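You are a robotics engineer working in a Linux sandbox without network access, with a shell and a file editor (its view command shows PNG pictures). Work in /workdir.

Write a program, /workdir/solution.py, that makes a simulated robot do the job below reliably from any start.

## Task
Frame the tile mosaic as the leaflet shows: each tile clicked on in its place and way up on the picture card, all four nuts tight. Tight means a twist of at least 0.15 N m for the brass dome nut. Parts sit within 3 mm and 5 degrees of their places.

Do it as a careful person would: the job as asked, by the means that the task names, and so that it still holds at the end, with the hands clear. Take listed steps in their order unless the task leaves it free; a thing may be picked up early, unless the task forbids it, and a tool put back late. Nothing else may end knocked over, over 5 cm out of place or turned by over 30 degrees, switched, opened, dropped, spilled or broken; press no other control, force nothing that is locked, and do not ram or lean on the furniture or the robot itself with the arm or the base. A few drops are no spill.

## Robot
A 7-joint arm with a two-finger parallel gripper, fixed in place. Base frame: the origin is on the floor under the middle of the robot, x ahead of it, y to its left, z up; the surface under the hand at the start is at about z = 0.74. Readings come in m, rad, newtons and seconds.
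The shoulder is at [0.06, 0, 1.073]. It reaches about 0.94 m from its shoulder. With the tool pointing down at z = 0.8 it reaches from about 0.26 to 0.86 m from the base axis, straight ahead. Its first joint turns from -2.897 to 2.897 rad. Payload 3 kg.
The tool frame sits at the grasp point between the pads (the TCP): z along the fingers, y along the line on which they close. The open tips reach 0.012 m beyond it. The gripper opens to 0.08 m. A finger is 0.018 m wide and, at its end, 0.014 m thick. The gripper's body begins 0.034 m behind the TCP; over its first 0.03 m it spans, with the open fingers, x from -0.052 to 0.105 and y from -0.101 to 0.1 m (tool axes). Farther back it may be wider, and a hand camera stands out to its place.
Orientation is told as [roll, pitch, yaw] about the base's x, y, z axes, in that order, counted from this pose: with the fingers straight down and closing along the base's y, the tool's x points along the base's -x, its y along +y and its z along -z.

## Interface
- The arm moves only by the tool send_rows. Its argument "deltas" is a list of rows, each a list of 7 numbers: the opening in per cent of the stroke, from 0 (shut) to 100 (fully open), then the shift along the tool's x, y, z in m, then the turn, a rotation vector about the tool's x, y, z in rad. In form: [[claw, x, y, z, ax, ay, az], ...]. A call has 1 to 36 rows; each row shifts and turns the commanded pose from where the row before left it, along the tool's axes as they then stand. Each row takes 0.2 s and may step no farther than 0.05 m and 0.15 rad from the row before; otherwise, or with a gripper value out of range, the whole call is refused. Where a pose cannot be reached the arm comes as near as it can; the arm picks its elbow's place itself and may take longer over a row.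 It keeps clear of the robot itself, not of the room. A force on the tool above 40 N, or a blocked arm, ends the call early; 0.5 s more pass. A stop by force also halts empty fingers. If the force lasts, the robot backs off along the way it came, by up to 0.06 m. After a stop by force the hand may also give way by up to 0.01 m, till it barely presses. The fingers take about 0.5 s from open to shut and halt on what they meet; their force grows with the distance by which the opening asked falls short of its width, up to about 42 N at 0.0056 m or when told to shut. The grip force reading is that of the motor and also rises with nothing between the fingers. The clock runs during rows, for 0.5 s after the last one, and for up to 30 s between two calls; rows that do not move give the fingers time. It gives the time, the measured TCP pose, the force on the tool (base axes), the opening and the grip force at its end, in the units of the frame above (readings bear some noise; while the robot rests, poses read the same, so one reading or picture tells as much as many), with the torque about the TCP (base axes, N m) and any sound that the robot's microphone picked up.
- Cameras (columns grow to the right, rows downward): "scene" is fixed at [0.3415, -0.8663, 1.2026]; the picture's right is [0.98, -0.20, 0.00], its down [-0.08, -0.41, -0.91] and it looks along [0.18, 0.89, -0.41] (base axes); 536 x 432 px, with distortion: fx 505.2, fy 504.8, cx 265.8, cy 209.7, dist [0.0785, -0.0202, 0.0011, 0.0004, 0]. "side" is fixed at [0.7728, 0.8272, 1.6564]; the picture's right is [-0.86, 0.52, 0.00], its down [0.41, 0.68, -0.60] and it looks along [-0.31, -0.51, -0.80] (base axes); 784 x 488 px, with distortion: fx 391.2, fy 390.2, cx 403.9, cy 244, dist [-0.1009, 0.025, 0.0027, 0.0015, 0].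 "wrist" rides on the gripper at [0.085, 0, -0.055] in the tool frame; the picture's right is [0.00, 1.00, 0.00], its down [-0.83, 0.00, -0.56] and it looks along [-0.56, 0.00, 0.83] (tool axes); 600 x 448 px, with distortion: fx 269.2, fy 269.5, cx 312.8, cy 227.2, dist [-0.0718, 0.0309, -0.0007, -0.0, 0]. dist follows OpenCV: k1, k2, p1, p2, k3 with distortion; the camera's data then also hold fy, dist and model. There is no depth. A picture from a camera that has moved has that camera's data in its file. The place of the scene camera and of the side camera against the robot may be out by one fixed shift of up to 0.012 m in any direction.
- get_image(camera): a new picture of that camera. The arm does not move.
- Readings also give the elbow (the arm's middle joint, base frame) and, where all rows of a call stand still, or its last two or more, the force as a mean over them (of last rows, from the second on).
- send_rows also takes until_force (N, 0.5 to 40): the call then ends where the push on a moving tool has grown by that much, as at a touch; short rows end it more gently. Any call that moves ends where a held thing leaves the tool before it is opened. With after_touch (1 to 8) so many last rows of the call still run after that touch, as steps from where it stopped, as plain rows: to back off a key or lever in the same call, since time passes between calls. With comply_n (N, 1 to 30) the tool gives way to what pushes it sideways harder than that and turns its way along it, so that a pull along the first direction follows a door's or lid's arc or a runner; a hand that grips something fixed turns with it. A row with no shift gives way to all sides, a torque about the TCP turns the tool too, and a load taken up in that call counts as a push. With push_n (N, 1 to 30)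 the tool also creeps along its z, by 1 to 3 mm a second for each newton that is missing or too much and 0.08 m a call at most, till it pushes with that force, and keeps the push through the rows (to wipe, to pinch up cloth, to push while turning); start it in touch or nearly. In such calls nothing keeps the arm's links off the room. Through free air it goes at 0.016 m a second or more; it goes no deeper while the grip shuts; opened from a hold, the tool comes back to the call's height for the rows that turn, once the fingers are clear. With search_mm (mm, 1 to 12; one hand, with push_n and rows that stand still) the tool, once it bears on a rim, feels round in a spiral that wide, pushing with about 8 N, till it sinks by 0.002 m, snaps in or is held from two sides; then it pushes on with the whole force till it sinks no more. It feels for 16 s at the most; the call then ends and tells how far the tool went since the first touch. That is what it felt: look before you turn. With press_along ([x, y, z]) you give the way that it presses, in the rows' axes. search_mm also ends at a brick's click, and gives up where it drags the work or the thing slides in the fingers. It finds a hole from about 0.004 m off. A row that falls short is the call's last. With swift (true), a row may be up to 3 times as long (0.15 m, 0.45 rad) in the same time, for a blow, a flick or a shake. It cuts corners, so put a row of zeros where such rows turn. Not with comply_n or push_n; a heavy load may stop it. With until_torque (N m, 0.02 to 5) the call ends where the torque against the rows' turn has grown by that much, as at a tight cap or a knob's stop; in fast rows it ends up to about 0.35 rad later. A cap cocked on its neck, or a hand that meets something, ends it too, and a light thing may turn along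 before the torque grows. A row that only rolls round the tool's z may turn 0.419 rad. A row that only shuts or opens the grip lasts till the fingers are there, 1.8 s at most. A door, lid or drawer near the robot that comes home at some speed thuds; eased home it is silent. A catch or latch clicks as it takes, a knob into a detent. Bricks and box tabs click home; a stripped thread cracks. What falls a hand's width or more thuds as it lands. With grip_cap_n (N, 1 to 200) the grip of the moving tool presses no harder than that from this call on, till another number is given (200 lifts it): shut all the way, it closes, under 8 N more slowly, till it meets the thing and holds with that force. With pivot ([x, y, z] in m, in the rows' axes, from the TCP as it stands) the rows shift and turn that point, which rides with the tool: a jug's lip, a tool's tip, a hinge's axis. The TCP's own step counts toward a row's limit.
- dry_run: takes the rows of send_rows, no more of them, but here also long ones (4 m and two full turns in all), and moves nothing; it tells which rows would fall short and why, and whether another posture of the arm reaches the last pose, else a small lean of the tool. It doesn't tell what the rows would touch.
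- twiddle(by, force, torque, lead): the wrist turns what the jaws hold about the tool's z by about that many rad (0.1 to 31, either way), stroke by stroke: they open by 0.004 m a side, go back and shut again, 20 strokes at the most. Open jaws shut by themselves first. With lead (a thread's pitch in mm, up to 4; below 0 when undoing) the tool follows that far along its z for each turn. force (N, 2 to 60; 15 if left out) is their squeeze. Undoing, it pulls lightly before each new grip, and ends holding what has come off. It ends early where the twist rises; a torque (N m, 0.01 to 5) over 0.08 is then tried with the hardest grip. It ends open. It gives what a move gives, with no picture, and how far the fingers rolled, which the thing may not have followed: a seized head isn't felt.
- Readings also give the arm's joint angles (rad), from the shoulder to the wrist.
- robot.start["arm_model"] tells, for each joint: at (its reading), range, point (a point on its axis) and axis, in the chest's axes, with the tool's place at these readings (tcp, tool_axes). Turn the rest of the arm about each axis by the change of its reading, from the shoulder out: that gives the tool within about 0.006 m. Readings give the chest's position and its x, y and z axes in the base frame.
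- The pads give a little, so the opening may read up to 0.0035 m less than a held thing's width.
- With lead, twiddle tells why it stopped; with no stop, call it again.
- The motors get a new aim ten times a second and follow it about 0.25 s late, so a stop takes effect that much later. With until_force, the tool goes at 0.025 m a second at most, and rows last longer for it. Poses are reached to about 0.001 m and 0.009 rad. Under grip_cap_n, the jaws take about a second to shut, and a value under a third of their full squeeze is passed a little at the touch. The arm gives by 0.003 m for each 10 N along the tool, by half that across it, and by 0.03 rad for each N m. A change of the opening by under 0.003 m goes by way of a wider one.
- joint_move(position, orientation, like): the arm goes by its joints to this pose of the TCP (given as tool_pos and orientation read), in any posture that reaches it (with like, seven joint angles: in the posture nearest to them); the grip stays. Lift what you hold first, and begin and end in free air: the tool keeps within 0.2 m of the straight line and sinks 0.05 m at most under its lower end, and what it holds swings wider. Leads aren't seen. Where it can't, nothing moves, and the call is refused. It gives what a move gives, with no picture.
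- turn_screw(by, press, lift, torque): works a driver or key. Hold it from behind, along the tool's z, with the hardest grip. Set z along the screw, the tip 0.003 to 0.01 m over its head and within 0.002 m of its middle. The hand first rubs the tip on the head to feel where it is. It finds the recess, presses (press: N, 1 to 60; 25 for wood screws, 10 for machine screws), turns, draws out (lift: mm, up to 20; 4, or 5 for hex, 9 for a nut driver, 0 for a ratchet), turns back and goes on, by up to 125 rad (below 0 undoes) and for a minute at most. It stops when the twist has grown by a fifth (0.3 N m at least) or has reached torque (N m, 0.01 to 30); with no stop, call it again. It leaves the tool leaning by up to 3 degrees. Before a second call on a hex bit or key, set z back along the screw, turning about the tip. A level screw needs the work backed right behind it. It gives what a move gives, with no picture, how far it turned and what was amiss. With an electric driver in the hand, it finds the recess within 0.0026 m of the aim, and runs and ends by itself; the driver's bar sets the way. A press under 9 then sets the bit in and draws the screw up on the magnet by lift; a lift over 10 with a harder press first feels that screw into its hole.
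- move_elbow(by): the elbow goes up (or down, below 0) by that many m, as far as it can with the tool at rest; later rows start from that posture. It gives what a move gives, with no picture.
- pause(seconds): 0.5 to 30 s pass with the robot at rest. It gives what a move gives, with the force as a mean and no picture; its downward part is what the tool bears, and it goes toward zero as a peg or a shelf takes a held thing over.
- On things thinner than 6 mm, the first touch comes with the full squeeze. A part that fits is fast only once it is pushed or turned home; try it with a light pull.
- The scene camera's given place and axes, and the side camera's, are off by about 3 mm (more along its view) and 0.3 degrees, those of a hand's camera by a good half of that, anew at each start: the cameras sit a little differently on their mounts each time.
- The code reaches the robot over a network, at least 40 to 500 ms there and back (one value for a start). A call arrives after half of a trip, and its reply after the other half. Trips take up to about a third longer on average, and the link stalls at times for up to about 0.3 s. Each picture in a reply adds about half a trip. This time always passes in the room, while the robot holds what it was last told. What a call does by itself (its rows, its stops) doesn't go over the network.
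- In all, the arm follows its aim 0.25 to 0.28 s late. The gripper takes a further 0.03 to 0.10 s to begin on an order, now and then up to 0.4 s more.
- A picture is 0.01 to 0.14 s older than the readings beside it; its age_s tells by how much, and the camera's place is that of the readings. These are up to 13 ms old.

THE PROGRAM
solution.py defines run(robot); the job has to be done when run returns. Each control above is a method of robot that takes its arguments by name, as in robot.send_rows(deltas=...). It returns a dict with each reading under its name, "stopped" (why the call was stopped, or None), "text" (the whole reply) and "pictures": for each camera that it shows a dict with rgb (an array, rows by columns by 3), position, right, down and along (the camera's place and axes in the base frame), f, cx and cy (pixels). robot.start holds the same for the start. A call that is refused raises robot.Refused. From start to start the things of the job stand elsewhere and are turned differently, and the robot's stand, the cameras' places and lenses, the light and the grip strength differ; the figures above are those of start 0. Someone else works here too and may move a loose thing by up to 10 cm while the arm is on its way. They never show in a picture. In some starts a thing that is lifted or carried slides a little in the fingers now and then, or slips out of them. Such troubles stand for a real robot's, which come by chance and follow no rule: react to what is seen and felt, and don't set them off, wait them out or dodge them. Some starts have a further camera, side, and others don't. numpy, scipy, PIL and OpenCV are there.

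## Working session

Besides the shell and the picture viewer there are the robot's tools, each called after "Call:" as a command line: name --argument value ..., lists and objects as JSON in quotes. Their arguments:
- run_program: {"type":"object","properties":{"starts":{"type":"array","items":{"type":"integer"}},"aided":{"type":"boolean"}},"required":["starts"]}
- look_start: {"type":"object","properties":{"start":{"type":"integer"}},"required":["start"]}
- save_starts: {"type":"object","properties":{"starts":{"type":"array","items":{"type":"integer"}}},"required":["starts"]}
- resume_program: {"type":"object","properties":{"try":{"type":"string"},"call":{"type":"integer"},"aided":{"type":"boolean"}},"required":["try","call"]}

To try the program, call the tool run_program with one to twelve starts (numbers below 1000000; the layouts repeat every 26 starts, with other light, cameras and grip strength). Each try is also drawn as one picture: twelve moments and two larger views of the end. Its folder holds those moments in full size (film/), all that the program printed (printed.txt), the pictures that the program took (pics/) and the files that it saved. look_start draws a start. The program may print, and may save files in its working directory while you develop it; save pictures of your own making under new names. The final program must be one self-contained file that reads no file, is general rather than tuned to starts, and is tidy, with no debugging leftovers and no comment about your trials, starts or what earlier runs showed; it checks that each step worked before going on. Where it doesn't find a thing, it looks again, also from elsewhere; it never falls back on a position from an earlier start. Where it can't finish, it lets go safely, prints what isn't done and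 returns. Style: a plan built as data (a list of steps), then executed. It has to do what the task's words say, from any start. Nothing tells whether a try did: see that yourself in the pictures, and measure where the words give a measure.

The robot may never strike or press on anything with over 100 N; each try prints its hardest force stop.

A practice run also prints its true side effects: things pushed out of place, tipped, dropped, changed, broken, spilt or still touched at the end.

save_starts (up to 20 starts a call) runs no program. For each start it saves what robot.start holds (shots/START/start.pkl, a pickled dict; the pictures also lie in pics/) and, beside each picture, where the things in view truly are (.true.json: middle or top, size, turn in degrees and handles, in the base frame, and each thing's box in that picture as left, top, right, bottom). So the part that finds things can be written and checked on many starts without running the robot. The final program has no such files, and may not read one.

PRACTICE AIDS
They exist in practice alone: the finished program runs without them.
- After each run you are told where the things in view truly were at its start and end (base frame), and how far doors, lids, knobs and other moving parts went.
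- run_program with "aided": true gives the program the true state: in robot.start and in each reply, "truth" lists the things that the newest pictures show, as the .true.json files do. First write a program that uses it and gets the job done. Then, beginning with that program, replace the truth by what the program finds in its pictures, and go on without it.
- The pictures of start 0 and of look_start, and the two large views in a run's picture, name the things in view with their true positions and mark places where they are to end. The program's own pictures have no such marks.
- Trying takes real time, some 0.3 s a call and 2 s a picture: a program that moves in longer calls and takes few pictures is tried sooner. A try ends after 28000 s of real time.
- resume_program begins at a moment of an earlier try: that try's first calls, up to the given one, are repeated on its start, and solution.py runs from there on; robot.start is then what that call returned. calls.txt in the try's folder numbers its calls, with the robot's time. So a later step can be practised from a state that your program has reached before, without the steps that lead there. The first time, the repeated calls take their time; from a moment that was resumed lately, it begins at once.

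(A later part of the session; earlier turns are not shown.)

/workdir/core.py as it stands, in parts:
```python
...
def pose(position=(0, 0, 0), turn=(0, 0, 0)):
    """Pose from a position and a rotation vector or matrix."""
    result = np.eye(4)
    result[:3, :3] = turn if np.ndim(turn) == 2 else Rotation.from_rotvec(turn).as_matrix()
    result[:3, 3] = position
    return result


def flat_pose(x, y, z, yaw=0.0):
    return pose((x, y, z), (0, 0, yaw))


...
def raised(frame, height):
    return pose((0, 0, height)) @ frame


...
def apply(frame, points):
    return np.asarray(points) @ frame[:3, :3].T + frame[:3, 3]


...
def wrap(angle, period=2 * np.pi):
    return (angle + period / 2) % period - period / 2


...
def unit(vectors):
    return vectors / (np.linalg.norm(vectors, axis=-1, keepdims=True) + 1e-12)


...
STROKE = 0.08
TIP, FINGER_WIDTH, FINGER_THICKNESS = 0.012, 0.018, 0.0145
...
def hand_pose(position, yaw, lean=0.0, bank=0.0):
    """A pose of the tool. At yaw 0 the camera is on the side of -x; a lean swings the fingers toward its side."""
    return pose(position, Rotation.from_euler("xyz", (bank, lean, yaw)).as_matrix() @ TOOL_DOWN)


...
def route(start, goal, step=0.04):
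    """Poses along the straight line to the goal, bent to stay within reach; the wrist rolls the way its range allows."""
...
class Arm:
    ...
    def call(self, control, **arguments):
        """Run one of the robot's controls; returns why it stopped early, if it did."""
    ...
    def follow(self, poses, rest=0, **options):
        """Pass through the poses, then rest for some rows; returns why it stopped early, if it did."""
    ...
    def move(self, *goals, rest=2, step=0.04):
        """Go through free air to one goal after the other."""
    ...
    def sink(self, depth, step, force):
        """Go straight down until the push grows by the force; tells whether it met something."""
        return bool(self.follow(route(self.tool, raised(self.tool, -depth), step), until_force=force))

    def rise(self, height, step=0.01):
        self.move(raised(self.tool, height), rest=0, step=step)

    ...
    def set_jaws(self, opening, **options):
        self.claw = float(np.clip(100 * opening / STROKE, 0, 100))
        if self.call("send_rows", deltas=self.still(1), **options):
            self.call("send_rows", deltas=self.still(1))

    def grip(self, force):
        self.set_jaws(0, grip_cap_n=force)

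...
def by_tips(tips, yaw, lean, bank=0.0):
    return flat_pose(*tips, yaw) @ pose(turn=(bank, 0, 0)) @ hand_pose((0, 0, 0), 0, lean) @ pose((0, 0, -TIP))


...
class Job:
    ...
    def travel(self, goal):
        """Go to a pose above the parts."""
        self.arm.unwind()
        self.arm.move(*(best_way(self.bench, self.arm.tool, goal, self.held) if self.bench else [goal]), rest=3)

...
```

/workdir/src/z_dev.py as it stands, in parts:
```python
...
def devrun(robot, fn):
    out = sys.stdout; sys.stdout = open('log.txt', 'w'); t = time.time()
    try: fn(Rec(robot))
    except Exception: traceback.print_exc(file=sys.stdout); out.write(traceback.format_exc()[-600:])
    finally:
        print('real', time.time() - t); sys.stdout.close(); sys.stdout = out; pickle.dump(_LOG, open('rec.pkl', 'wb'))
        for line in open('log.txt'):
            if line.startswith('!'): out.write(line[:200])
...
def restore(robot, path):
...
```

```bash
cd /workdir && cat src/f_grasp.py src/h_plan.py
```

```text
# ---------------------------------------------------------------- choosing grips

HOVER = 0.075       # height above a grip from which the part is looked at
CARRY = 0.062       # height of a carried part's underside above the table
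RELEASE = 0.01      # by how much the jaws open to let go


@dataclass
class Grasp:
    """A way to set the fingers on a part, with the seat on the board that it suits or the stroke that drags the part."""
    part: Part
    tool: np.ndarray
    opening: float
    cost: float
    seat: np.ndarray = None
    stroke: np.ndarray = None


def finger_points(opening):
    """Points on each finger, with its side of the gripper's body, in the tool's frame."""
    inner = opening / 2
    finger = np.vstack([lattice(span(FINGER_WIDTH / 2, 0.0045), inner + np.linspace(0, FINGER_THICKNESS, 3), [TIP, 0.002]),
                        lattice(span(0.011, 0.011), [inner + 0.026], [-0.024]),
                        lattice([-0.035, 0.035], np.linspace(0, 0.102, 7), [-0.034]),
                        lattice([-0.052, 0.06, 0.08, 0.105], [0, 0.015, 0.03], [-0.034])])
    return np.array([finger, finger * (1, -1, 1)])


def finger_room(solid, tool, opening):
    """How far each finger, with its side of the gripper's body, stays from the solid."""
    near = [(frame, half) for frame, half in solid if apart(frame, tool) < 0.13 + half.max()]
    return distance_to(near, apply(tool, finger_points(opening))).min(1)


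def shortfall(room, wanted):
    return 100 * np.maximum(wanted - room, 0).sum()


def by_tips(tips, yaw, lean, bank=0.0):
    return flat_pose(*tips, yaw) @ pose(turn=(bank, 0, 0)) @ hand_pose((0, 0, 0), 0, lean) @ pose((0, 0, -TIP))


def stances(part):
    """Frames at the part's middle, z about up and y along a line on which the jaws can hold it, with its size in each."""
    kind = part.kind
    for turn, over in itertools.product(sides(kind), np.arange(4) * np.pi / 2):
        relabel = pose(turn=(over, 0, 0) if kind in RAILS else (0, over, 0))
        frame = part.pose @ flat_pose(0, 0, kind.size[2] / 2, turn) @ relabel
        if frame[2, 2] > 0.65 and abs(frame[2, 1]) < (0.2 if kind is NUT else 0.75):
            yield frame, np.abs(kind.size @ relabel[:3, :3])


def grips_on(part, table, leans, twists):
    """Poses of the tool on the part, each with the width across the jaws and how awkward it is.

    A twist is a skew and a bank against the part's sides, which the jaws take out as they shut.
    """
    kind = part.kind
    offsets = {TILE: span(0.014, 0.007), NUT: [0], SHORT_RAIL: span(0.04, 0.02), LONG_RAIL: span(0.08, 0.02)}[kind]
    for (frame, size), offset, depth, lean, (skew, cant) in itertools.product(stances(part), offsets, kind.grip_depths, leans, twists):
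        slope = np.arcsin(frame[2, 1])
        bank = np.clip(slope, -0.35, 0.35) + cant
        width = (size[1] / np.cos(skew) + (FINGER_WIDTH + 2 * abs(offset)) * np.tan(abs(skew))
                 + size[2] * abs(np.sin(bank - slope)))
        tips = apply(frame @ flat_pose(0, 0, 0, skew), (offset, 0, size[2] / 2 - depth))
        tool = by_tips(tips, np.arctan2(-frame[0, 1], frame[1, 1]) + skew, lean, bank)
        tool = raised(tool, max(0, table + 0.002 - apply(tool, finger_points(width + 0.018))[..., 2].min()))
        pads = apply(inverse(frame) @ tool, [(0, -size[1] / 2, TIP), (0, size[1] / 2, TIP)])
        if pads[:, 2].max() < size[2] / 2 - 0.0035 and abs(offset) < size[0] / 2:
            yield tool, width, (2 * abs(lean) + 3 * abs(skew) + 3 * abs(cant) + abs(bank) + 2 * abs(offset) / kind.size[0]
                                + 100 * (kind.grip_depths[0] - depth) * (0.6 if kind in RAILS else 2))


def usable(bench, tool):
    """Whether the hand can come down to this pose from above, clear of the stands."""
    return in_reach(tool) and in_reach(raised(tool, HOVER)) and bench.stand_clearance(apply(tool, HAND)) > 0.003


def takings(bench, solid, part, leans=(0,), twists=((0, 0),)):
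    """The ways to take the part for which there is reach and room beside the solid."""
    for tool, width, cost in grips_on(part, bench.frame[2, 3], leans, twists):
        if usable(bench, tool) and not any(apart(tool, miss) < 0.03 and abs(tool[:3, 1] @ miss[:3, 1]) > 0.95
                                           for miss in bench.misses):
            cost += shortfall(bench.stand_clearance(apply(tool, HAND)), 0.015) + shortfall(reach_left(tool), 0.014)
            for slack, price in ((0.018, 0), (0.008, 0.25)):
                room = finger_room(solid, tool, width + slack).min() if width + slack <= STROKE else 0
                if room > 0.001:
                    yield Grasp(part, tool, width + slack, cost + price + shortfall(room, 0.006))
                if room > 0.006:
                    break


def gripped(part, tool):
    """The part, in the tool's frame, once the jaws have squared it and drawn it to their middle."""
    lying = inverse(tool) @ part.pose
    across = lying[1, :3]
    across = unit(across * ((1, 1, 0) if part.kind is NUT else np.abs(across) == np.abs(across).max()))
    held = Part(part.kind, pose(turn=np.cross(lying[:3, :3] @ across, (0, 1, 0))) @ lying, cell=part.cell)
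    return held.moved(pose((0, -held.middle()[1], 0)))


def release_height(solid, tool, opening, play):
    """By how much, within the play, the tool has to rise for the jaws to have room to open; None if that is not enough."""
    lifts = np.linspace(0, play, int(play / 0.001) + 2)
    wanted = min(0.0015, finger_room(solid, raised(tool, play), opening).min())
    return next(lift for lift in lifts if finger_room(solid, raised(tool, lift), opening).min() >= wanted) if wanted else None


def grasp_to_fit(bench, part, place, hand):
    """The best upright grip that serves to put the part in its place, or None."""
    solid = [(bench.board @ frame, half) for frame, half in bench.board_solid()]
    options = []
    for grasp, seat in itertools.product(takings(bench, bench.solid(part), part), place.seats()):
        tool = bench.board @ seat @ inverse(part.pose) @ grasp.tool
        if in_reach(tool) and in_reach(raised(tool, CARRY)):
            room = 1.0 if part.kind is NUT else finger_room(solid, tool, part.kind.size[1] + LEAST_OPENING / 2)
            hemmed_in = np.min(room) < 0.006 and release_height(solid, tool, part.kind.size[1] + RELEASE, place.lead) is None
            cost = (grasp.cost + hemmed_in + shortfall(room, 0.006) + shortfall(bench.stand_clearance(apply(tool, HAND)), 0.012)
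                    + 0.03 * abs(roll_of(grasp.tool) - roll_of(hand))
                    + part.kind.size[0] * abs(roll_of(tool) - roll_of(grasp.tool)))
            options.append(Grasp(part, grasp.tool, grasp.opening, cost, seat))
    return min(options, key=lambda grasp: grasp.cost, default=None)


RELEASES = np.array([hand_pose((0, 0, 0), 0, lean, bank) for lean, bank in lattice(np.arange(-7, 25) / 20, span(1.0, 0.05))])


def best_release(held):
    """How to lean and bank the hand so that the part it lets go of comes to lie right way up, or on the way to that.

    Returns the tool's pose over the origin of a table that the part or the hand just touches, and how poor that is.
    """
    up = RELEASES[:, 2, :3]
    rail = held.kind in RAILS
    hand = np.vstack([HAND, *finger_points(held.kind.size[1] + (0.004 if rail else 0.02))])
    touching = -(up @ held.corners().T).min(1)
    heights = np.maximum(touching, 0.002 - (up @ hand.T).min(1))
    tilts = np.arccos(np.clip(up @ held.pose[:3, 2], -1, 1))
    costs = np.maximum(tilts - 0.45, 0) + 0.2 * tilts + 8 * (heights + up @ held.middle())
    costs += 3 * np.abs(up @ held.pose[:3, 0]) + 100 * (heights - touching) if rail else np.abs(up[:, 1]) ** 2
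    best = costs.argmin()
    return raised(RELEASES[best], heights[best]), costs[best]


def grasp_to_fetch(bench, part):
    """The least awkward grip on a part that has to be moved or turned over before it can be fitted, or None."""
    twists = {TILE: lattice(span(0.4, 0.2), [0]), NUT: [(0, 0)]}.get(part.kind, lattice([0], span(0.3, 0.15)))
    options = takings(bench, bench.solid(part), part, (-0.35, -0.15, 0, 0.15, 0.3, 0.45, 0.58, 0.7), twists)
    return min(options, key=lambda grasp: grasp.cost + 10 * best_release(gripped(part, grasp.tool))[1], default=None)


def presses_on(part):
    """Poses of the tool, each with an opening, that set both finger tips on top of the part."""
    for (frame, size), lean, share in itertools.product(stances(part), (0, 0.25, -0.25, 0.5), (0, 0.15, -0.15)):
        if (size[0] >= size[1] or part.kind is NUT) and (share == 0 or part.kind in RAILS):
            top, lowest_edge = apply(frame, (share * size[0], 0, size[2] / 2)), (np.sign(lean) * FINGER_WIDTH / 2, 0, 0)
            for skew in span(1.2, 0.4) if part.kind is NUT else [0]:
                yield by_tips(top, yaw_of(frame) + np.pi / 2 + skew, lean) @ pose(lowest_edge), np.clip(size[0] - 0.04, 0, 0.06)


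def way_to_drag(bench, part):
    """How the finger tips can drag a part that cannot be gripped, or one that hems it in, until it can; or None."""
    movers = [other for other in bench.loose if other is part or distance_to(other.solid(), part.corners()).min() < 0.03
              or distance_to(part.solid(), other.corners()).min() < 0.03]
    for length, mover, angle in itertools.product((0.025, 0.05, 0.09), movers, np.arange(16) * np.pi / 8):
        solid = bench.solid(mover)
        stroke = apply(flat_pose(0, 0, 0, yaw_of(bench.frame) + angle), (length, 0, 0))
        shifts = [pose(share * stroke) for share in np.linspace(0, 1, int(length / 0.006))]
        rim = Part(mover.kind, mover.pose @ pose((0, 0, mover.kind.size[2] / 2))).footprint(-0.004)
        moved = mover.moved(shifts[-1])
        if (distance_to(solid, np.vstack([apply(shift, rim) for shift in shifts[1:]])).min() < 0.002
                or bench.stand_clearance(moved.corners()) < 0.01 or not bench.bears(moved)):
            continue
        grips = takings(bench, solid, moved) if mover is part else takings(
            bench, bench.solid(part, mover) + moved.solid(), part)
        if any(grasp.cost < 1.0 for grasp in grips):
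            for tool, opening in presses_on(mover):
                if all(usable(bench, shift @ tool) and finger_room(solid, shift @ tool, opening).min() > 0.002
                       for shift in shifts[::3] + shifts[-1:]):
                    return Grasp(mover, tool, opening, length, stroke=stroke)
    return None


def spot_to_lay(bench, held, hand):
    """The tool's pose that sets the held part down on a free place nearby, within easy reach; or None."""
    release, solid = best_release(held)[0], bench.solid()
    now, lying = held.moved(hand), held.moved(release)
    to_spot = inverse(flat_pose(*lying.middle()[:2], 0, yaw_of(lying.pose) if held.kind in RAILS else 0)) @ release
    spots = apply(bench.frame, lattice(span(0.58, 0.02), span(0.26, 0.02), [0]))
    ranges = np.linalg.norm(spots[:, :2] - SHOULDER[:2], axis=1)
    spots = spots[(ranges > 0.33) & (ranges < 0.72) & bench.table[bench.cells(spots)]]
    spots = spots[np.argsort(np.linalg.norm(spots - now.middle(), axis=1))]
    for margin, spot in itertools.product((0.045, 0.022) if tilt_of(lying.pose) > 0.2 else (0.022,), spots):
        if held.kind in RAILS:
            yaws = [yaw_of(now.pose), *(yaw_of(bench.frame) + np.arange(4) * np.pi / 2)]
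            yaws.sort(key=lambda yaw: abs(wrap(yaw - yaw_of(now.pose))))
        else:
            yaws = bearing(spot) + np.array([roll_of(hand), 0, 1.2, -1.2])
        for yaw in yaws:
            laid = flat_pose(*spot, yaw)
            tool = laid @ to_spot
            if (usable(bench, tool) and bench.has_room(Part(held.kind, laid), margin)
                    and finger_room(solid, tool, held.kind.size[1] + 0.03).min() > margin - 0.017):
                return tool
    return None


def best_way(bench, start, goal, held):
    """Poses to pass through that keep the hand and its load clear of the stands, and a nut off the gaps of the mosaic."""
    load = np.vstack([HAND, held.footprint()]) if held else HAND
    nut = held is not None and held.kind is NUT
    ways = [[goal]]
    if nut:
        (first, _, _), (last, y, z) = apply(inverse(bench.frame), [start[:3, 3], goal[:3, 3]])
        corners = apply(bench.frame, [(np.sign(x) * (BOLT_X + 0.06), y, z) for x, y in ((first, -0.14), (last, -0.14), (last, y))])
        vias = [hand_pose(corner, bearing(corner) + roll_of(goal)) for corner in corners]
        ways += [vias[1:2] + [goal], vias[:2] + [goal], vias[2:] + [goal], vias[1:] + [goal], vias + [goal]]
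    for back, up in ((0.06, 0), (0.12, 0), (0.12, 0.1), (0.2, 0.2)):
        shift = pose(bench.frame[:3, :3] @ (0, -back, up))
        ways += [[shift @ start, goal], [shift @ goal, goal], [shift @ start, shift @ goal, goal]]

    def merit(way):
        if not all(in_reach(via) for via in way[:-1]):
            return -1.0
        poses = [step for a, b in zip([start, *way], way) for step in route(a, b, 0.02)]
        over_mosaic = (np.abs(apply(inverse(bench.frame), [step[:3, 3] for step in poses])[:, :2]) < (0.175, 0.076)).all(1)
        return (min(0.015, bench.stand_clearance(np.vstack([apply(step, load) for step in poses])))
                - 0.004 * (nut and over_mosaic.any()))

    return max(ways, key=merit)


def widest_stroke(bench, point):
    """The rolls of the upright hand at this point between which it can turn within reach and clear of the stands."""
    rolls = np.arange(ROLL_RANGE[0] + 0.3, ROLL_RANGE[1] - 0.3, 0.05)
    tools = [hand_pose(point, bearing(point) + roll) for roll in rolls]
    clearance = np.array([bench.stand_clearance(apply(tool, HAND)) if in_reach(tool) else -1 for tool in tools])
    free = clearance >= min(0.008, np.sort(clearance)[-16])
    runs = np.split(np.flatnonzero(free), np.flatnonzero(np.diff(np.flatnonzero(free)) > 1) + 1)
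    return rolls[max(runs, key=len)[[0, -1]]]


def easiest_press(bench, point, hand):
    """The upright pose at this point, within reach and clear of the stands, that the hand has to roll least for."""
    tools = [hand_pose(point, yaw) for yaw in yaw_of(bench.frame) + np.arange(8) * np.pi / 4]
    return min(tools, key=lambda tool: 0.1 * abs(roll_of(tool) - roll_of(hand)) + shortfall(reach_left(tool), 0.02)
               + shortfall(bench.stand_clearance(apply(tool, HAND)), 0.025))


# ---------------------------------------------------------------- the plan

ATTEMPTS = 7


@dataclass(eq=False)
class Step:
    """One step of the plan: what it does, the method of Job that does it, and the place that it is about, if any."""
    what: str
    action: callable
    place: Place = None


def build_plan():
    """The steps in the leaflet's order."""
    rail_z, nut_z = BOARD_SIZE[2], BOARD_SIZE[2] + RAIL_HEIGHT
    # Every other tile of the bottom row goes first, so that the fingers have room beside as many as may be.
    tiles = [Place(f"tile {cell % 5 + 1} of the {'bottom' if cell > 4 else 'top'} row", TILE,
                   flat_pose(*STUDS[cell], SEAT_HEIGHT), STUD_TOP - SEAT_HEIGHT, cell)
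             for cell in (0, 1, 2, 3, 4, 5, 7, 9, 6, 8)]
    rails = [Place(f"the {name} rail", LONG_RAIL, flat_pose(0, y, rail_z), BOLT_TOP - rail_z)
             for name, y in (("top", BOLT_Y), ("bottom", -BOLT_Y))]
    rails += [Place(f"the {name} rail", SHORT_RAIL, flat_pose(x, 0, rail_z, np.pi / 2), BOLT_TOP - rail_z - RAIL_HEIGHT / 2)
              for name, x in (("left", -BOLT_X), ("right", BOLT_X))]
    nuts = [Place(f"the {'top' if y > 0 else 'bottom'} {'right' if x > 0 else 'left'} nut", NUT,
                  flat_pose(x, y, nut_z), BOLT_TOP - nut_z - THREAD_LENGTH) for x, y in BOLTS]
    return [Step("find the board", Job.find_board),
            Step("calibrate the camera", Job.calibrate),
            Step("read the picture card", Job.read_picture_card),
            Step("find the parts", Job.survey),
            *[Step(f"click on {place.name}", Job.put_on, place) for place in tiles],
            Step("look the tiles over", Job.inspect),
            *[Step(f"lay {place.name}", Job.put_on, place) for place in rails],
            *[Step(f"{verb} {place.name}", action, place) for place in nuts
              for verb, action in (("put on", Job.put_on), ("tighten", Job.tighten))],
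            Step("look the mosaic over", Job.inspect)]


def attempt(job, step):
    """Try one step from a clean state; tells whether it got done."""
    try:
        job.recover()
        step.action(job, *([step.place] if step.place else []))
    except Trouble as trouble:
        print(f"! {step.what}: {trouble}")
        return False
    job.done.add(step)
    return True


def execute(job, plan):
    """Always take the first step whose result does not hold, until none is left or one has failed too often."""
    failures = dict.fromkeys(plan, 0)
    while (left := [step for step in plan if step not in job.done]) and failures[left[0]] < ATTEMPTS:
        failures[left[0]] += not attempt(job, left[0])
    for clear_up in (job.recover, job.recover, job.set_down):
        with contextlib.suppress(Trouble):
            clear_up()
    print("! Not done: " + "; ".join(step.what for step in left) if left else "! The mosaic is framed.")


def run(robot):
    execute(Job(robot), build_plan())
```

```bash
cd /workdir && cat src/d_arm.py src/z_dev.py; cat ex24.py; cat rs.sh sm.sh mk.sh
```

```text
# ---------------------------------------------------------------- the arm

class Trouble(Exception):
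    """Something went wrong that a fresh attempt may mend."""


def hand_pose(position, yaw, lean=0.0, bank=0.0):
    """A pose of the tool. At yaw 0 the camera is on the side of -x; a lean swings the fingers toward its side."""
    return pose(position, Rotation.from_euler("xyz", (bank, lean, yaw)).as_matrix() @ TOOL_DOWN)


def hand_angles(tool):
    """Yaw, lean and bank of a pose of the tool."""
    return Rotation.from_matrix(tool[:3, :3] @ TOOL_DOWN).as_euler("xyz")[::-1].copy()


def bearing(point):
    return np.arctan2(point[1] - SHOULDER[1], point[0] - SHOULDER[0])


def unwound(roll):
    middle = np.mean(ROLL_RANGE)
    return middle + wrap(roll - middle)


def roll_of(tool):
    return unwound(hand_angles(tool)[0] - bearing(tool[:3, 3]))


def stretch(tool):
    """The distance from the shoulder to the wrist."""
    x, y, z = apply(inverse(tool), SHOULDER) + (0, 0, WRIST_BACK)
    return np.hypot(z, np.hypot(x, y) - WRIST_ASIDE)


def reach_left(tool):
    """How much of the arm's length the pose leaves to spare; below 0 also where the wrist cannot turn that far."""
    x, y, _ = apply(inverse(tool), SHOULDER)
    outward = tool[:2, 2] @ unit(tool[:2, 3] - SHOULDER[:2])
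    if outward > 0.68 or not ROLL_RANGE[0] + 0.15 < unwound(np.arctan2(y, x)) < ROLL_RANGE[1] - 0.15:
        return -1.0
    return min(ARM_LENGTH - stretch(tool), stretch(tool) - ARM_FOLDED)


def in_reach(tool, spare=0.007):
    return reach_left(tool) > spare


def route(start, goal, step=0.04):
    """Poses along the straight line to the goal, bent to stay within reach; the wrist rolls the way its range allows."""
    first, last = (np.r_[end[:3, 3], roll_of(end), hand_angles(end)[1:]] for end in (start, goal))
    count = max(np.linalg.norm(last[:3] - first[:3]) / step, np.linalg.norm(last[3:] - first[3:]) / 0.12)
    states = np.linspace(first, last, int(count) + 2)
    out = states[:, :2] - SHOULDER[:2]
    ranges = np.linalg.norm(out, axis=1, keepdims=True)
    states[:, :2] = SHOULDER[:2] + unit(out) * np.maximum(ranges, min(0.38, ranges[0, 0], ranges[-1, 0]))
    poses = [hand_pose(state[:3], state[3] + bearing(state), *state[4:]) for state in states[1:]]
    longest = max(ARM_LENGTH - 0.015, stretch(start), stretch(goal))
    return [pose((*(-1.1 * max(stretch(tool) - longest, 0) * way), 0)) @ tool for tool, way in zip(poses, unit(out[1:]))]


class Arm:
    """Motions of the hand. Each is planned from the pose last read, which takes up what the joints' friction left."""

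    def __init__(self, robot):
        self.robot = robot
        self.reading = robot.start
        self.claw = 100.0
        self.load = None    # the opening at which the jaws hold a part
        self.clicks = 0     # tiles heard to click on, less those heard to spring off

    @property
    def tool(self):
        return hand_pose(self.reading["tool_pos"], *self.reading["orientation"][::-1])

    @property
    def width(self):
        return self.reading["width"]

    def listen(self, reply):
        heard = str(reply.get("heard"))
        self.clicks += heard.count("snap") - heard.count("pop")
        return reply

    def call(self, control, **arguments):
        """Run one of the robot's controls; returns why it stopped early, if it did."""
        try:
            self.reading = self.listen(getattr(self.robot, control)(**arguments))
        except self.robot.Refused as refusal:
            raise Trouble(f"the robot refused a move ({refusal})") from None
        if self.load and abs(self.width - self.load) > 0.004:
            self.load = None
            raise Trouble("the part has slipped from the jaws")
        return self.reading["stopped"]

    def still(self, count):
        return [[self.claw, 0, 0, 0, 0, 0, 0]] * count

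    def follow(self, poses, rest=0, **options):
        """Pass through the poses, then rest for some rows; returns why it stopped early, if it did."""
        rows = []
        for here, there in zip([self.tool, *poses], poses):
            change = inverse(here) @ there
            count = int(max(np.linalg.norm(change[:3, 3]) / 0.048, np.linalg.norm(turn_of(change)) / 0.145)) + 1
            shift, turn = change[:3, 3] / count, turn_of(change) / count
            rows += [[self.claw, *(shift @ pose(turn=k * turn)[:3, :3]).tolist(), *turn.tolist()] for k in range(count)]
        rows += self.still(rest)
        for first in range(0, len(rows), 36):
            stopped = self.call("send_rows", deltas=rows[first:first + 36], **options)
            if stopped:
                return stopped
        return None

    def move(self, *goals, rest=2, step=0.04):
        """Go through free air to one goal after the other."""
        poses = []
        for start, goal in zip([self.tool, *goals], goals):
            poses += poses[-1:] + route(start, goal, step)
        stopped = self.follow(poses, rest)
        miss = inverse(self.tool) @ goals[-1]
        if stopped or np.linalg.norm(miss[:3, 3]) > 0.012 or np.linalg.norm(turn_of(miss)) > 0.06:
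            raise Trouble(f"the arm fell short ({stopped or 'out of reach'})")

    def unwind(self):
        """Near its own axis the shoulder may swing round; if it has, go high up and take the plain posture again."""
        if abs(self.reading["joint angles"][2]) < 1.6:
            return
        angle, roll = bearing(self.tool[:3, 3]), np.clip(roll_of(self.tool), -1.0, 2.5)
        high = hand_pose(SHOULDER + (0.48 * np.cos(angle), 0.48 * np.sin(angle), 0.06), angle + roll)
        self.follow(route(self.tool, raised(self.tool, 0.05)) + route(raised(self.tool, 0.05), high))
        self.call("joint_move", position=high[:3, 3].tolist(), orientation=hand_angles(high)[::-1].tolist(),
                  like=[float(angle), 0.0, 0.0, 1.8, 0.0, 1.3, float(-roll)])

    def settle(self, goal, within=0.0005):
        """Go to a pose nearby and correct the hand's place until it is there."""
        for _ in range(4):
            if (apart(self.tool, goal) < within and abs(self.tool[2, 3] - goal[2, 3]) < 0.0015
                    and abs(wrap(yaw_of(self.tool) - yaw_of(goal))) < 10 * within):
                return
            self.move(goal, step=0.02)

    def sink(self, depth, step, force):
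        """Go straight down until the push grows by the force; tells whether it met something."""
        return bool(self.follow(route(self.tool, raised(self.tool, -depth), step), until_force=force))

    def rise(self, height, step=0.01):
        self.move(raised(self.tool, height), rest=0, step=step)

    def roll(self, angle, step, **options):
        """Turn about the tool's axis, following the thread; returns why it stopped early, if it did."""
        count = int(abs(angle) / step) + 1
        row = [self.claw, 0, 0, float(THREAD_PITCH * angle / (2 * np.pi * count)), 0, 0, float(angle / count)]
        return self.call("send_rows", deltas=[row] * count, **options)

    def set_jaws(self, opening, **options):
        self.claw = float(np.clip(100 * opening / STROKE, 0, 100))
        if self.call("send_rows", deltas=self.still(1), **options):
            self.call("send_rows", deltas=self.still(1))

    def grip(self, force):
        self.set_jaws(0, grip_cap_n=force)

    def picture(self):
        return self.listen(self.robot.get_image(camera="wrist"))["pictures"]["wrist"]




# ================= dev hooks
import gzip, sys, pickle, time, traceback
np.set_printoptions(precision=4, suppress=True, linewidth=220)
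_LOG = []
def _short(k, a):
    d = dict(a)
    if 'deltas' in d:
        r = np.array(d.pop('deltas')); d['n'] = len(r); d['claw'] = round(r[-1, 0] * .8, 1); d['sum'] = np.round(r[:, 1:4].sum(0) * 1e3, 1)
    return k[:4] + ' ' + ' '.join(f'{x}={y}' for x, y in d.items())
class Rec:
    def __init__(s, robot):
        s.r = robot; s.start = robot.start; s.Refused = robot.Refused; s.n = 0
        _LOG.append(('start', {}, s.strip(robot.start)))
    def strip(s, r):
        r = dict(r); r['pictures'] = {k: {a: b for a, b in v.items() if a != 'rgb'} for k, v in r.get('pictures', {}).items()}; return r
    def __getattr__(s, k):
        def f(**a):
            l = getattr(s.r, k)(**a); s.n += 1
            _LOG.append((k, a, s.strip(l)))
            if 'tool_pos' in l:
                ex = {k: v for k, v in l.items() if k not in ['stopped', 'text', 't', 'tool_pos', 'orientation', 'force', 'moment', 'width', 'grip_force', 'joint angles', 'elbow', "joints allow a turn about the tool's z of", 'chest position', 'chest axes', 'pictures', 'truth', 'arm_model', 'stops so far', 'mean force'] and not k.startswith('stopped')}
                print(f'  [{s.n}]', _short(k, a), '| t', l['t'], l['tool_pos'], l['orientation'], 'F', l.get('mean force', l['force']), 'M', l['moment'], 'w', l['width'], (l['stopped'] or '')[:90], ex or '')
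            else:
                print(f'  [{s.n}]', k)
                for t in l.get('truth', []):
                    if t.get('tilt', 0) > 4: print('  TILT', t['name'], t['centre'], t['yaw'], t['tilt'])
            return l
        return f
def devrun(robot, fn):
    out = sys.stdout; sys.stdout = open('log.txt', 'w'); t = time.time()
    try: fn(Rec(robot))
    except Exception: traceback.print_exc(file=sys.stdout); out.write(traceback.format_exc()[-600:])
    finally:
        print('real', time.time() - t); sys.stdout.close(); sys.stdout = out; pickle.dump(_LOG, open('rec.pkl', 'wb'))
        for line in open('log.txt'):
            if line.startswith('!'): out.write(line[:200])
_attempt = attempt
def snapshot(job, what):
    b = job.bench; plain = lambda p: (p.kind.name, p.pose, p.cell)
    pickle.dump(dict(what=what, eye=vars(job.eye), clicks=job.arm.clicks, claw=job.arm.claw, done=[st.what for st in job.done], stray=plain(job.held.moved(job.arm.tool)) if job.held else job.stray and plain(job.stray), matcher=job.bench.matcher.cells,
                     bench={k: v for k, v in vars(b).items() if isinstance(v, np.ndarray)}, loose=[plain(p) for p in b.loose],
                     fitted={k.name: plain(p) for k, p in b.fitted.items()}), gzip.open(f'state_{job.arm.robot.n}.pkz', 'wb'))
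def attempt(job, step):
    print('STEP', step.what, job.arm.robot.n)
    if job.bench and job.bench.matcher and not job.arm.load: snapshot(job, step.what)
    return _attempt(job, step)
_init = TileMatcher.__init__
def _keep(s, cells): _init(s, cells); s.cells = cells
TileMatcher.__init__ = _keep
def restore(robot, path):
    s = pickle.load(gzip.open(path)); job = Job(robot); plan = build_plan(); vars(job.eye).update(s['eye'])
    kinds = {k.name: k for k in KINDS}; places = {st.place.name: st.place for st in plan if st.place}
    b = job.bench = Bench(s['bench']['frame']); vars(b).update(s['bench']); b.matcher = TileMatcher(s['matcher'])
    b.loose = [Part(kinds[k], p, 1, c) for k, p, c in s['loose']]
    b.fitted = {places[n]: Part(kinds[k], p, 1, c) for n, (k, p, c) in s['fitted'].items()}
    job.done = set(plan[:[st.what for st in plan].index(s['what'])]); job.arm.clicks = s['clicks']; job.arm.claw = s['claw']
    if s.get('stray'): k, p, c = s['stray']; job.stray = Part(kinds[k], p, 1, c); b.loose = [q for q in b.loose if np.abs(q.pose - p).max() > 1e-9]
    return job, plan
_run = run
def run(robot): devrun(robot, _run)
def inject(robot, chance):
    rng=np.random.default_rng(10000+round(robot.start['tool_pos'][0]*1e4)); plain=Job.set_on; seen=set()
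    def set_on(job,seat,lead):
        arm,b=job.arm,job.bench; key=(job.held.kind.name,len(b.fitted))
        if key not in seen and rng.random()<chance[job.held.kind]:
            goal=raised(b.board@seat@inverse(job.held.pose),CARRY-seat[2,3]); arm.unwind()
            poses=route(arm.tool,goal); n=max(rng.integers(len(poses)),1); f=arm.call
            def call(c,deltas,**o):
                for r in deltas[-2:]: r[0]=min(100,(job.held.kind.size[1]+.012)/.0008)
                return f(c,deltas=deltas,**o)
            seen.add(key); print('! INJECT',key,robot.n); arm.call=call
            try: arm.follow((poses+[poses[-1]]*2)[:n+2][:36])
            finally: del arm.call
        seen.add(key)
        return plain(job,seat,lead)
    Job.set_on=set_on
def fn(robot):
    inject(robot,{TILE:.15,LONG_RAIL:.5,SHORT_RAIL:.5,NUT:.6}); _run(robot)
def run(robot): devrun(robot,fn)
#!/bin/bash
# rs.sh run call "stop step" : build a solution that resumes from a state
[ -f runs/$1/state_$2.pkz ] || { echo NO STATE; ls runs/$1/*.pkz; exit 1; }
cat > ex25.py <<F
def fn(robot):
    job,plan=restore(robot,'/workdir/runs/$1/state_$2.pkz'); names=[s.what for s in plan]
    execute(job,plan[:names.index('$3') if '$3' in names else None])
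def run(robot): devrun(robot,fn)
F
./mk.sh ex25.py
#!/bin/bash
# sm.sh run : summary of a run's log
grep -E "^(STEP|!|grasp|stray|release|press|Traceback|[A-Za-z]*Error)|heard.*(pop|thud)" runs/$1/log.txt | sed -E 's/^  (\[[0-9]+\]).*(\{.*)/\1 \2/; s/^grasp .* (True|False) (None|\[.*\]) ([0-9.]+) \[.*\] (\[.*\]) [0-9.]+$/  g \1 \2 \3 \4/; s/ +/ /g' | awk '/^STEP/{s=$0;next} /^ g True None 0\.[0-4]/{next} /^release 0.0 /{next} {if(s){print s;s=""} print}' | cut -c1-${2:-120}
#!/bin/bash
# builds solution.py (with dev hooks unless "final")
cd /workdir; cat src/[a-y]_*.py > core.py
if [ "$1" == final ]; then cp core.py solution.py; else cat core.py src/z_dev.py $1 > solution.py; fi
```

```bash
cd /workdir && cat > ex27.py <<'E'
def fn(robot):
    job,plan=restore(robot,'/workdir/runs/024_start110/state_202.pkz'); arm,b=job.arm,job.bench; table=b.frame[2,3]
    at=np.array([.55,-.2,table])
    def truth():
        for cam in ('scene','wrist','side'):
            try: T=[t for t in robot.get_image(camera=cam)['truth'] if 'long' in t['name'] and np.linalg.norm(np.array(t['centre'])-at)<.12]
            except Exception: T=[]
            if T: return T[0]
    def say(tag):
        t=truth()
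        print('!',tag,None if t is None else (np.round((np.array(t['centre'])-at)*1e3,1).tolist(),t['tilt']),np.round((apply(arm.tool,(0,0,TIP))-at)*1e3,1)[1:],arm.reading['force'],arm.width)
        return t
    t=say('start')
    for depth,op,path in [(.009,.0033,[(3,1.5),(6,3),(9,4),(13,4.5),(24,4.5)]),(.007,.005,[(3,.6),(6,1.2),(9,1.9),(13,2.7),(24,5)])]:
        side=45<t['tilt']<135; w,h=(.02,.022) if side else (.022,.02); yaw=wrap(np.radians(t['yaw']),np.pi)
        tool=by_tips((*t['centre'][:2],table+h-depth),yaw,0)
        arm.claw=50.; job.travel(raised(tool,.03)); arm.sink(arm.tool[2,3]-tool[2,3],.003,6); arm.grip(24); arm.grip(200); say('grip'); arm.rise(.03)
        bank=np.arctan2(h-depth+.012+.034,.102-w/2)-.02
        rel=hand_pose((0,0,0),0,0,bank); low=(h-depth+TIP)*np.cos(bank)+w/2*np.sin(bank)
        goal=flat_pose(*at[:2],table+low,0)@rel
        arm.move(raised(goal,.03),raised(goal,.006)); say('above %.2f'%bank); arm.sink(.014,.0012,3); say('down')
        ahead=-unit(arm.tool[:3,2]*(1,1,0))
        arm.set_jaws(arm.width+op); say('open'); t0=arm.tool
        for f,u in path:
            arm.follow(route(arm.tool,pose(f/1e3*ahead+(0,0,u/1e3))@t0,.003),until_force=8); say((f,u))
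        arm.rise(.05); t=say('end')
def run(robot): devrun(robot,fn)
E
./mk.sh ex27.py
```

```text
(no output)
```

Call:
resume_program --try "024_start110" --call 429 --aided true

```text
start 110: the program ran to its end; ended at 1069 s after 49 calls; force stops 0; side effects: none; picture: runs/026_start110/film.png
truly, at the start (base frame, m): long frame rail middle [0.421, 0.173, 0.75], turned -91.0 degrees; short frame rail middle [0.645, 0.372, 0.75], turned -180.0 degrees; long frame rail middle [0.484, 0.172, 0.75], turned 93.0 degrees; short frame rail middle [0.521, -0.404, 0.75], turned 15.0 degrees; brass dome nut middle [0.568, 0.433, 0.747], turned 94.0 degrees; brass dome nut middle [0.663, 0.523, 0.747], turned -14.0 degrees; brass dome nut middle [0.403, -0.174, 0.747], turned 119.0 degrees; brass dome nut middle [0.751, -0.184, 0.747], turned -131.0 degrees; red poured tile middle [0.767, -0.102, 0.746], turned -139.0 degrees; orange poured tile middle [0.73, 0.444, 0.746], turned -30.0 degrees; yellow poured tile middle [0.634, -0.126, 0.746], turned -167.0 degrees; green poured tile middle [0.437, 0.599, 0.746], turned -113.0 degrees; teal poured tile middle [0.55, 0.61, 0.746], turned 134.0 degrees; purple poured tile middle [0.714, -0.29, 0.746], turned -71.0 degrees; pink poured tile middle [0.501, 0.502, 0.746], turned -19.0 degrees; white poured tile middle [0.544, -0.28, 0.746], turned 137.0 degrees
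truly, at the end (base frame, m): long frame rail middle [0.548, -0.189, 0.751], turned 0.0 degrees; short frame rail middle [0.645, 0.372, 0.75], turned -180.0 degrees; long frame rail middle [0.453, 0.133, 0.75], turned 92.0 degrees; short frame rail middle [0.521, -0.404, 0.75], turned 15.0 degrees; brass dome nut middle [0.568, 0.433, 0.747], turned 94.0 degrees; brass dome nut middle [0.663, 0.523, 0.747], turned -14.0 degrees; brass dome nut middle [0.403, -0.166, 0.747], turned 118.0 degrees; brass dome nut middle [0.751, -0.183, 0.747], turned -133.0 degrees; red poured tile middle [0.658, 0.282, 0.764], turned -90.0 degrees; orange poured tile middle [0.658, 0.216, 0.764], turned -90.0 degrees; yellow poured tile middle [0.658, 0.15, 0.764], turned -90.0 degrees; green poured tile middle [0.658, 0.084, 0.764], turned -90.0 degrees; teal poured tile middle [0.658, 0.018, 0.764], turned -90.0 degrees; purple poured tile middle [0.592, 0.282, 0.764], turned -90.0 degrees; pink poured tile middle [0.592, 0.216, 0.764], turned -90.0 degrees; white poured tile middle [0.592, 0.15, 0.764], turned -90.0 degrees
! start ([16.0, -57.0, 10.2], 180) [-24.   97.8] [-0.4, 0.2, 0.7] 0.0263
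! grip ([16.0, -57.0, 10.2], 180) [-57.1  12. ] [0.6, -0.1, 0.0] 0.0215
! above 0.54 ([-1.0, 7.0, 19.2], 149) [ 6.1 21. ] [-0.3, 0.1, -1.3] 0.0215
! down ([-1.0, 6.0, 16.2], 149) [ 5.4 17.8] [-0.3, -0.5, 0.3] 0.0215
! open ([-4.0, 7.0, 11.2], 180) [ 5.3 17.8] [0.6, 0.6, -0.3] 0.0242
! (3, 1.5) ([-4.0, 7.0, 11.2], 180) [ 2.6 20.3] [1.0, -0.7, 0.4] 0.0242
! (6, 3) ([-4.0, 7.0, 11.2], 180) [-0.7 20. ] [0.5, -0.6, -0.7] 0.0242
! (9, 4) ([-4.0, 7.0, 11.2], 180) [-4.  22.2] [0.7, -0.9, -0.1] 0.0242
! (13, 4.5) ([-4.0, 7.0, 11.2], 180) [-7.5 22.1] [-0.5, 0.5, -0.3] 0.0242
! (24, 4.5) ([-4.0, 7.0, 11.2], 180) [-18.8  22. ] [0.0, 0.8, -0.1] 0.0242
! end ([-4.0, 7.0, 11.2], 180) [-19.3  72.4] [-0.3, -0.1, -0.9] 0.0242
! grip ([-5.0, 8.0, 11.2], 180) [ 7.9 13.7] [-0.3, 0.0, 0.0] 0.0214
! above 0.56 ([-1.0, 7.0, 19.2], 148) [ 5.7 21.9] [0.7, -0.4, -0.8] 0.0214
! down ([0.0, 8.0, 14.2], 148) [ 6.7 17. ] [-0.3, -0.1, -1.1] 0.0214
! open ([-2.0, 11.0, 11.2], 180) [ 6.6 17.1] [0.4, -0.1, 0.4] 0.0262
! (3, 0.6) ([-2.0, 11.0, 11.2], 180) [ 3.1 18. ] [0.0, 0.1, 0.0] 0.0262
! (6, 1.2) ([-2.0, 11.0, 11.2], 180) [ 1.2 18. ] [-0.5, 0.1, -0.2] 0.0262
! (9, 1.9) ([-2.0, 11.0, 11.2], 180) [-2.6 19.1] [-0.4, 0.6, -0.2] 0.0262
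! (13, 2.7) ([-2.0, 11.0, 11.2], 180) [-6.1 20.3] [-0.3, -0.1, -0.2] 0.0262
! (24, 5) ([-2.0, 11.0, 11.2], 180) [-18.3  21.6] [-0.1, -1.1, 0.2] 0.0262
! end ([-2.0, 11.0, 11.2], 180) [-18.   72.2] [-0.1, 0.3, -0.2] 0.0262
```

```bash
cd /workdir && grep -v "get_image" runs/026_start110/log.txt | cut -c1-230 | head -30; sed -n 1,140p src/a_base.py
```

```text
  TILT long frame rail [0.566, -0.257, 0.75] 0.0 180
! start ([16.0, -57.0, 10.2], 180) [-24.   97.8] [-0.4, 0.2, 0.7] 0.0263
  [2] send n=8 claw=40.0 sum=[ -1.4 -19.   64. ] | t 1026.4 [0.5664, -0.2575, 0.7929] [0.0, -0.002, 0.005] F [0.14, 0.03, -0.01] M [0.0, 0.0, 0.03] w 0.0402  
  [3] send until_force=6 n=11 claw=40.0 sum=[ 0.1  0.  30.1] | t 1029.2 [0.5672, -0.2571, 0.7639] [0.0, -0.002, 0.005] F [0.4, -0.4, -0.4] M [0.03, 0.01, 0.0] w 0.0402  
  [4] send grip_cap_n=24 n=1 claw=0.0 sum=[0. 0. 0.] | t 1030.8 [0.5672, -0.2571, 0.7638] [0.0, -0.002, 0.003] F [0.0, 0.25, 0.18] M [-0.01, -0.01, -0.03] w 0.0218  
  [5] send grip_cap_n=200 n=1 claw=0.0 sum=[0. 0. 0.] | t 1031.6 [0.5672, -0.2571, 0.7638] [0.0, -0.002, 0.003] F [-0.24, -0.06, 0.51] M [0.02, 0.01, 0.04] w 0.0215  
  TILT long frame rail [0.566, -0.257, 0.75] 0.0 180
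! grip ([16.0, -57.0, 10.2], 180) [-57.1  12. ] [0.6, -0.1, 0.0] 0.0215
  [7] send n=4 claw=0.0 sum=[ -0.1   0.  -30. ] | t 1033.1 [0.5665, -0.2567, 0.7937] [0.0, -0.002, 0.003] F [0.3, -0.3, -0.4] M [-0.01, 0.0, 0.02] w 0.0215  
  [8] send n=9 claw=0.0 sum=[16.4 42.7 31.1] | t 1035.5 [0.5502, -0.2001, 0.7711] [0.539, -0.002, 0.003] F [0.21, -0.39, -1.61] M [0.0, 0.01, -0.01] w 0.0215  
  TILT long frame rail [0.549, -0.193, 0.759] 0.0 149
! above 0.54 ([-1.0, 7.0, 19.2], 149) [ 6.1 21. ] [-0.3, 0.1, -1.3] 0.0215
  [10] send until_force=3 n=12 claw=0.0 sum=[ 0.  -7.2 12. ] | t 1037.2 [0.5504, -0.2008, 0.7679] [0.539, 0.002, 0.005] F [-0.3, -0.5, 0.3] M [0.02, 0.15, 0.04] w 0.0215 stopped in row 5: the force on the tool changed by as much a
  TILT long frame rail [0.549, -0.194, 0.756] 0.0 149
! down ([-1.0, 6.0, 16.2], 149) [ 5.4 17.8] [-0.3, -0.5, 0.3] 0.0215
  [12] send n=1 claw=24.8 sum=[0. 0. 0.] | t 1038.6 [0.5504, -0.2009, 0.7679] [0.541, 0.002, 0.005] F [-0.04, 0.22, -0.27] M [0.03, 0.0, -0.01] w 0.0242  
  TILT long frame rail [0.546, -0.193, 0.751] 0.0 180
! open ([-4.0, 7.0, 11.2], 180) [ 5.3 17.8] [0.6, 0.6, -0.3] 0.0242
  [14] send until_force=8 n=2 claw=24.8 sum=[-0.  -1.8 -2.8] | t 1039.7 [0.5505, -0.2036, 0.7704] [0.539, 0.002, 0.005] F [1.0, -0.7, 0.4] M [0.0, -0.02, -0.01] w 0.0242  
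  TILT long frame rail [0.546, -0.193, 0.751] 0.0 180
! (3, 1.5) ([-4.0, 7.0, 11.2], 180) [ 2.6 20.3] [1.0, -0.7, 0.4] 0.0242
  [16] send until_force=8 n=2 claw=24.8 sum=[ 0.1 -2.6 -2.1] | t 1040.9 [0.5498, -0.2069, 0.7701] [0.541, 0.002, 0.005] F [0.5, -0.6, -0.7] M [0.02, 0.02, 0.0] w 0.0242  
  TILT long frame rail [0.546, -0.193, 0.751] 0.0 180
! (6, 3) ([-4.0, 7.0, 11.2], 180) [-0.7 20. ] [0.5, -0.6, -0.7] 0.0242
  [18] send until_force=8 n=2 claw=24.8 sum=[-0.7 -1.6 -3.1] | t 1042.0 [0.5508, -0.2102, 0.7723] [0.541, 0.002, 0.005] F [0.7, -0.9, -0.1] M [-0.01, 0.01, 0.0] w 0.0242  
  TILT long frame rail [0.546, -0.193, 0.751] 0.0 180
! (9, 4) ([-4.0, 7.0, 11.2], 180) [-4.  22.2] [0.7, -0.9, -0.1] 0.0242
  [20] send until_force=8 n=2 claw=24.8 sum=[ 0.3 -3.1 -2. ] | t 1043.1 [0.5501, -0.2137, 0.7722] [0.541, 0.002, 0.005] F [-0.5, 0.5, -0.3] M [-0.01, -0.01, 0.03] w 0.0242  
  TILT long frame rail [0.546, -0.193, 0.751] 0.0 180
! (13, 4.5) ([-4.0, 7.0, 11.2], 180) [-7.5 22.1] [-0.5, 0.5, -0.3] 0.0242
"""Frame the tile mosaic: click the tiles on as the picture card shows, lay the rails, tighten the nuts.

All seeing is done with the wrist camera. Things are spotted in top-down resamplings of its pictures and then
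measured by fitting their edges. Poses are 4 x 4 matrices; a part's origin is the middle of its underside.
"""
import contextlib
import itertools
from dataclasses import dataclass

import cv2
import numpy as np
from scipy.optimize import linear_sum_assignment
from scipy.spatial.transform import Rotation


# ---------------------------------------------------------------- geometry

def pose(position=(0, 0, 0), turn=(0, 0, 0)):
    """Pose from a position and a rotation vector or matrix."""
    result = np.eye(4)
    result[:3, :3] = turn if np.ndim(turn) == 2 else Rotation.from_rotvec(turn).as_matrix()
    result[:3, 3] = position
    return result


def flat_pose(x, y, z, yaw=0.0):
    return pose((x, y, z), (0, 0, yaw))


def nudge(change):
    return pose(change[:3], change[3:6])


def raised(frame, height):
    return pose((0, 0, height)) @ frame


def inverse(frame):
    return pose(-frame[:3, :3].T @ frame[:3, 3], frame[:3, :3].T)


def apply(frame, points):
    return np.asarray(points) @ frame[:3, :3].T + frame[:3, 3]


def turn_of(frame):
    return Rotation.from_matrix(frame[:3, :3]).as_rotvec()


def yaw_of(frame):
    return np.arctan2(frame[1, 0], frame[0, 0])


def tilt_of(frame):
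    return np.arccos(np.clip(frame[2, 2], -1, 1))


def wrap(angle, period=2 * np.pi):
    return (angle + period / 2) % period - period / 2


def apart(a, b):
    """Horizontal distance between two poses."""
    return np.hypot(*(a[:2, 3] - b[:2, 3]))


def unit(vectors):
    return vectors / (np.linalg.norm(vectors, axis=-1, keepdims=True) + 1e-12)


def lattice(*axes):
    """All combinations of the values given for each coordinate, one to a row."""
    return np.stack(np.meshgrid(*axes, indexing="ij"), -1).reshape(-1, len(axes))


def span(half, step):
    """Values a step apart from -half to half, with zero among them."""
    count = int(round(half / step))
    return np.arange(-count, count + 1) * step


# ---------------------------------------------------------------- the robot

SHOULDER = np.array([0.06, 0.0, 1.073])
ARM_FOLDED, ARM_LENGTH = 0.213, 0.7194      # shoulder to wrist
WRIST_BACK, WRIST_ASIDE = 0.207, 0.088
ROLL_RANGE = (-2.07, 3.64)          # of the hand about its axis, from where the camera faces the arm
TOOL_DOWN = np.diag([-1.0, 1.0, -1.0])
STROKE = 0.08
TIP, FINGER_WIDTH, FINGER_THICKNESS = 0.012, 0.018, 0.0145
GENTLE_GRIP, FULL_GRIP = 24, 200            # N
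LEAST_OPENING = 0.0033                      # the jaws make a smaller change by way of a much wider one
CAMERA_TILT = 0.597
CAMERA = pose((0.085, 0, -0.055), (0, -CAMERA_TILT, 0)) @ pose(turn=(0, 0, np.pi / 2))
HAND = np.vstack([lattice([-0.035, 0.035], [-0.102, -0.05, 0, 0.05, 0.102], [-0.034, -0.11]),
                  lattice([-0.052, 0.07, 0.105], [-0.03, 0, 0.03], [-0.034, -0.08]),
                  lattice([-0.06, 0.06], [-0.06, 0.06], [-0.19, -0.27])])


# ---------------------------------------------------------------- the kit

TABLE_GUESS = 0.74
BOARD_SIZE = (0.39, 0.192, 0.012)
CLEATS = ([((x, y, 0.005), (length, 0.012, 0.01)) for x, length in ((-0.069, 0.06), (0, 0.024), (0.069, 0.06))
           for y in (-0.102, 0.102)] + [((x, 0, 0.005), (0.012, 0.06, 0.01)) for x in (-0.201, 0.201)])
PITCH, PLINTH_SIDE, STUD_SIDE, SEAT_HEIGHT, STUD_TOP = 0.066, 0.034, 0.024, 0.018, 0.024
STUDS = [(PITCH * (column - 2), PITCH * (0.5 - row)) for row in range(2) for column in range(5)]
BOLT_X, BOLT_Y, BOLT_TOP = 0.184, 0.085, 0.041
BOLTS = [(-BOLT_X, -BOLT_Y), (BOLT_X, BOLT_Y), (BOLT_X, -BOLT_Y), (-BOLT_X, BOLT_Y)]
TILE_SIDE, TILE_HEIGHT = 0.05, 0.012
RAIL_WIDTH, RAIL_HEIGHT, HOLE_RADIUS = 0.022, 0.02, 0.004
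NUT_PROFILE = [(0.0105, 0), (0.0109, 0.0004)] + [(0.0109 * np.cos(a), 0.01 + 0.005 * np.sin(a))
                                                 for a in np.linspace(0, np.pi / 2, 7)]
THREAD_PITCH, THREAD_LENGTH = 0.001, 0.006


def prism_edges(profile, width, step, bevel):
    """Samples on the bevelled edges of an anticlockwise (x, z) profile drawn out along y.

    Each holds a point, its tangent and the normals of the two faces that meet there.
    """
    corners = [np.array([x, 0, z]) for x, z in profile]
    across = np.array([0, 1.0, 0])
    samples = []

    def add(start, end, normal, other):
        length = np.linalg.norm(end - start)
        for share in np.linspace(0.002 / length, 1 - 0.002 / length, max(2, int(length / step))):
            samples.append([start + share * (end - start) - bevel * (normal + other), unit(end - start), normal, other])

    for before, here, after in zip(np.roll(corners, 1, 0), corners, np.roll(corners, -1, 0)):
        normal, previous = np.cross(across, unit(after - here)), np.cross(across, unit(here - before))
        for side in (-across, across):
            add(here + side * width / 2, after + side * width / 2, normal, side)
        if previous @ (after - here) < 0:
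            add(here - across * width / 2, here + across * width / 2, normal, previous)
    return np.array(samples)


def block_edges(size, step):
```

```bash
cd /workdir && cat > ex27.py <<'E'
def fn(robot):
    job,plan=restore(robot,'/workdir/runs/024_start110/state_202.pkz'); arm,b=job.arm,job.bench; table=b.frame[2,3]
    at=np.array([.566,-.28,table])
    def truth():
        for cam in ('scene','wrist','side'):
            try: T=[t for t in robot.get_image(camera=cam)['truth'] if 'long' in t['name'] and np.linalg.norm(np.array(t['centre'])-at)<.15]
            except Exception: T=[]
            if T: return T[0]
    out=[]
    def say(tag):
        t=truth(); out.append(f"{tag} {np.round((np.array(t['centre'])-at)*1e3).astype(int).tolist()} {t['tilt']}")
        return t
    t=say('start')
    for mode in ['static','soft','pinch1','pinch3','move16','move8']*2:
        depth=.009; out.clear()
        side=45<t['tilt']<135; w,h=(.02,.022) if side else (.022,.02); yaw=wrap(np.radians(t['yaw']),np.pi)
        tool=by_tips((*t['centre'][:2],table+h-depth),yaw,0)
        arm.claw=50.; job.travel(raised(tool,.03)); arm.sink(arm.tool[2,3]-tool[2,3],.003,6); arm.grip(24); arm.grip(200); arm.rise(.03)
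        bank=np.arctan2(h-depth+.012+.034,.102-w/2)-.02
        rel=hand_pose((0,0,0),0,0,-bank); low=(h-depth+TIP)*np.cos(bank)+w/2*np.sin(bank)
        goal=flat_pose(*at[:2],table+low,0)@rel
        if mode[:4]=='move': goal=pose((0,-.02,0))@goal
        arm.move(raised(goal,.03),raised(goal,.006)); arm.sink(.014,.0012,3); say('down')
        ahead=-unit(arm.tool[:3,2]*(1,1,0))
        def sweep(path,**o):
            P=[pose(f/1e3*ahead+(0,0,u/1e3))@arm.tool for f,u in path]
            arm.follow([p for a,c in zip([arm.tool]+P,P) for p in route(a,c,.003)],until_force=8)
        if mode in('static','soft'):
            if mode=='soft': arm.grip(3)
            arm.set_jaws(w+.0035); say('open'); sweep([(9,4),(24,4.5)])
        elif mode[:5]=='pinch':
            arm.grip(int(mode[5])); say('weak'); sweep([(20,0)]); say('swept %.4f'%arm.width); arm.set_jaws(w+.0035); sweep([(9,4),(24,4.5)])
        else:
            s=int(mode[4:])/1e3; d=(arm.tool[:3,:3].T@ahead*s).tolist(); c=100*(w+.0035)/STROKE
            arm.call('send_rows',deltas=[[0,*d,0,0,0]]*2+[[c,*d,0,0,0]]*(2 if s>.01 else 4)); arm.claw=c
        arm.rise(.05); t=say('end'); print('!',mode,'side' if side else 'flat',' | '.join(out))
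def run(robot): devrun(robot,fn)
E
./mk.sh ex27.py
```

```text
(no output)
```

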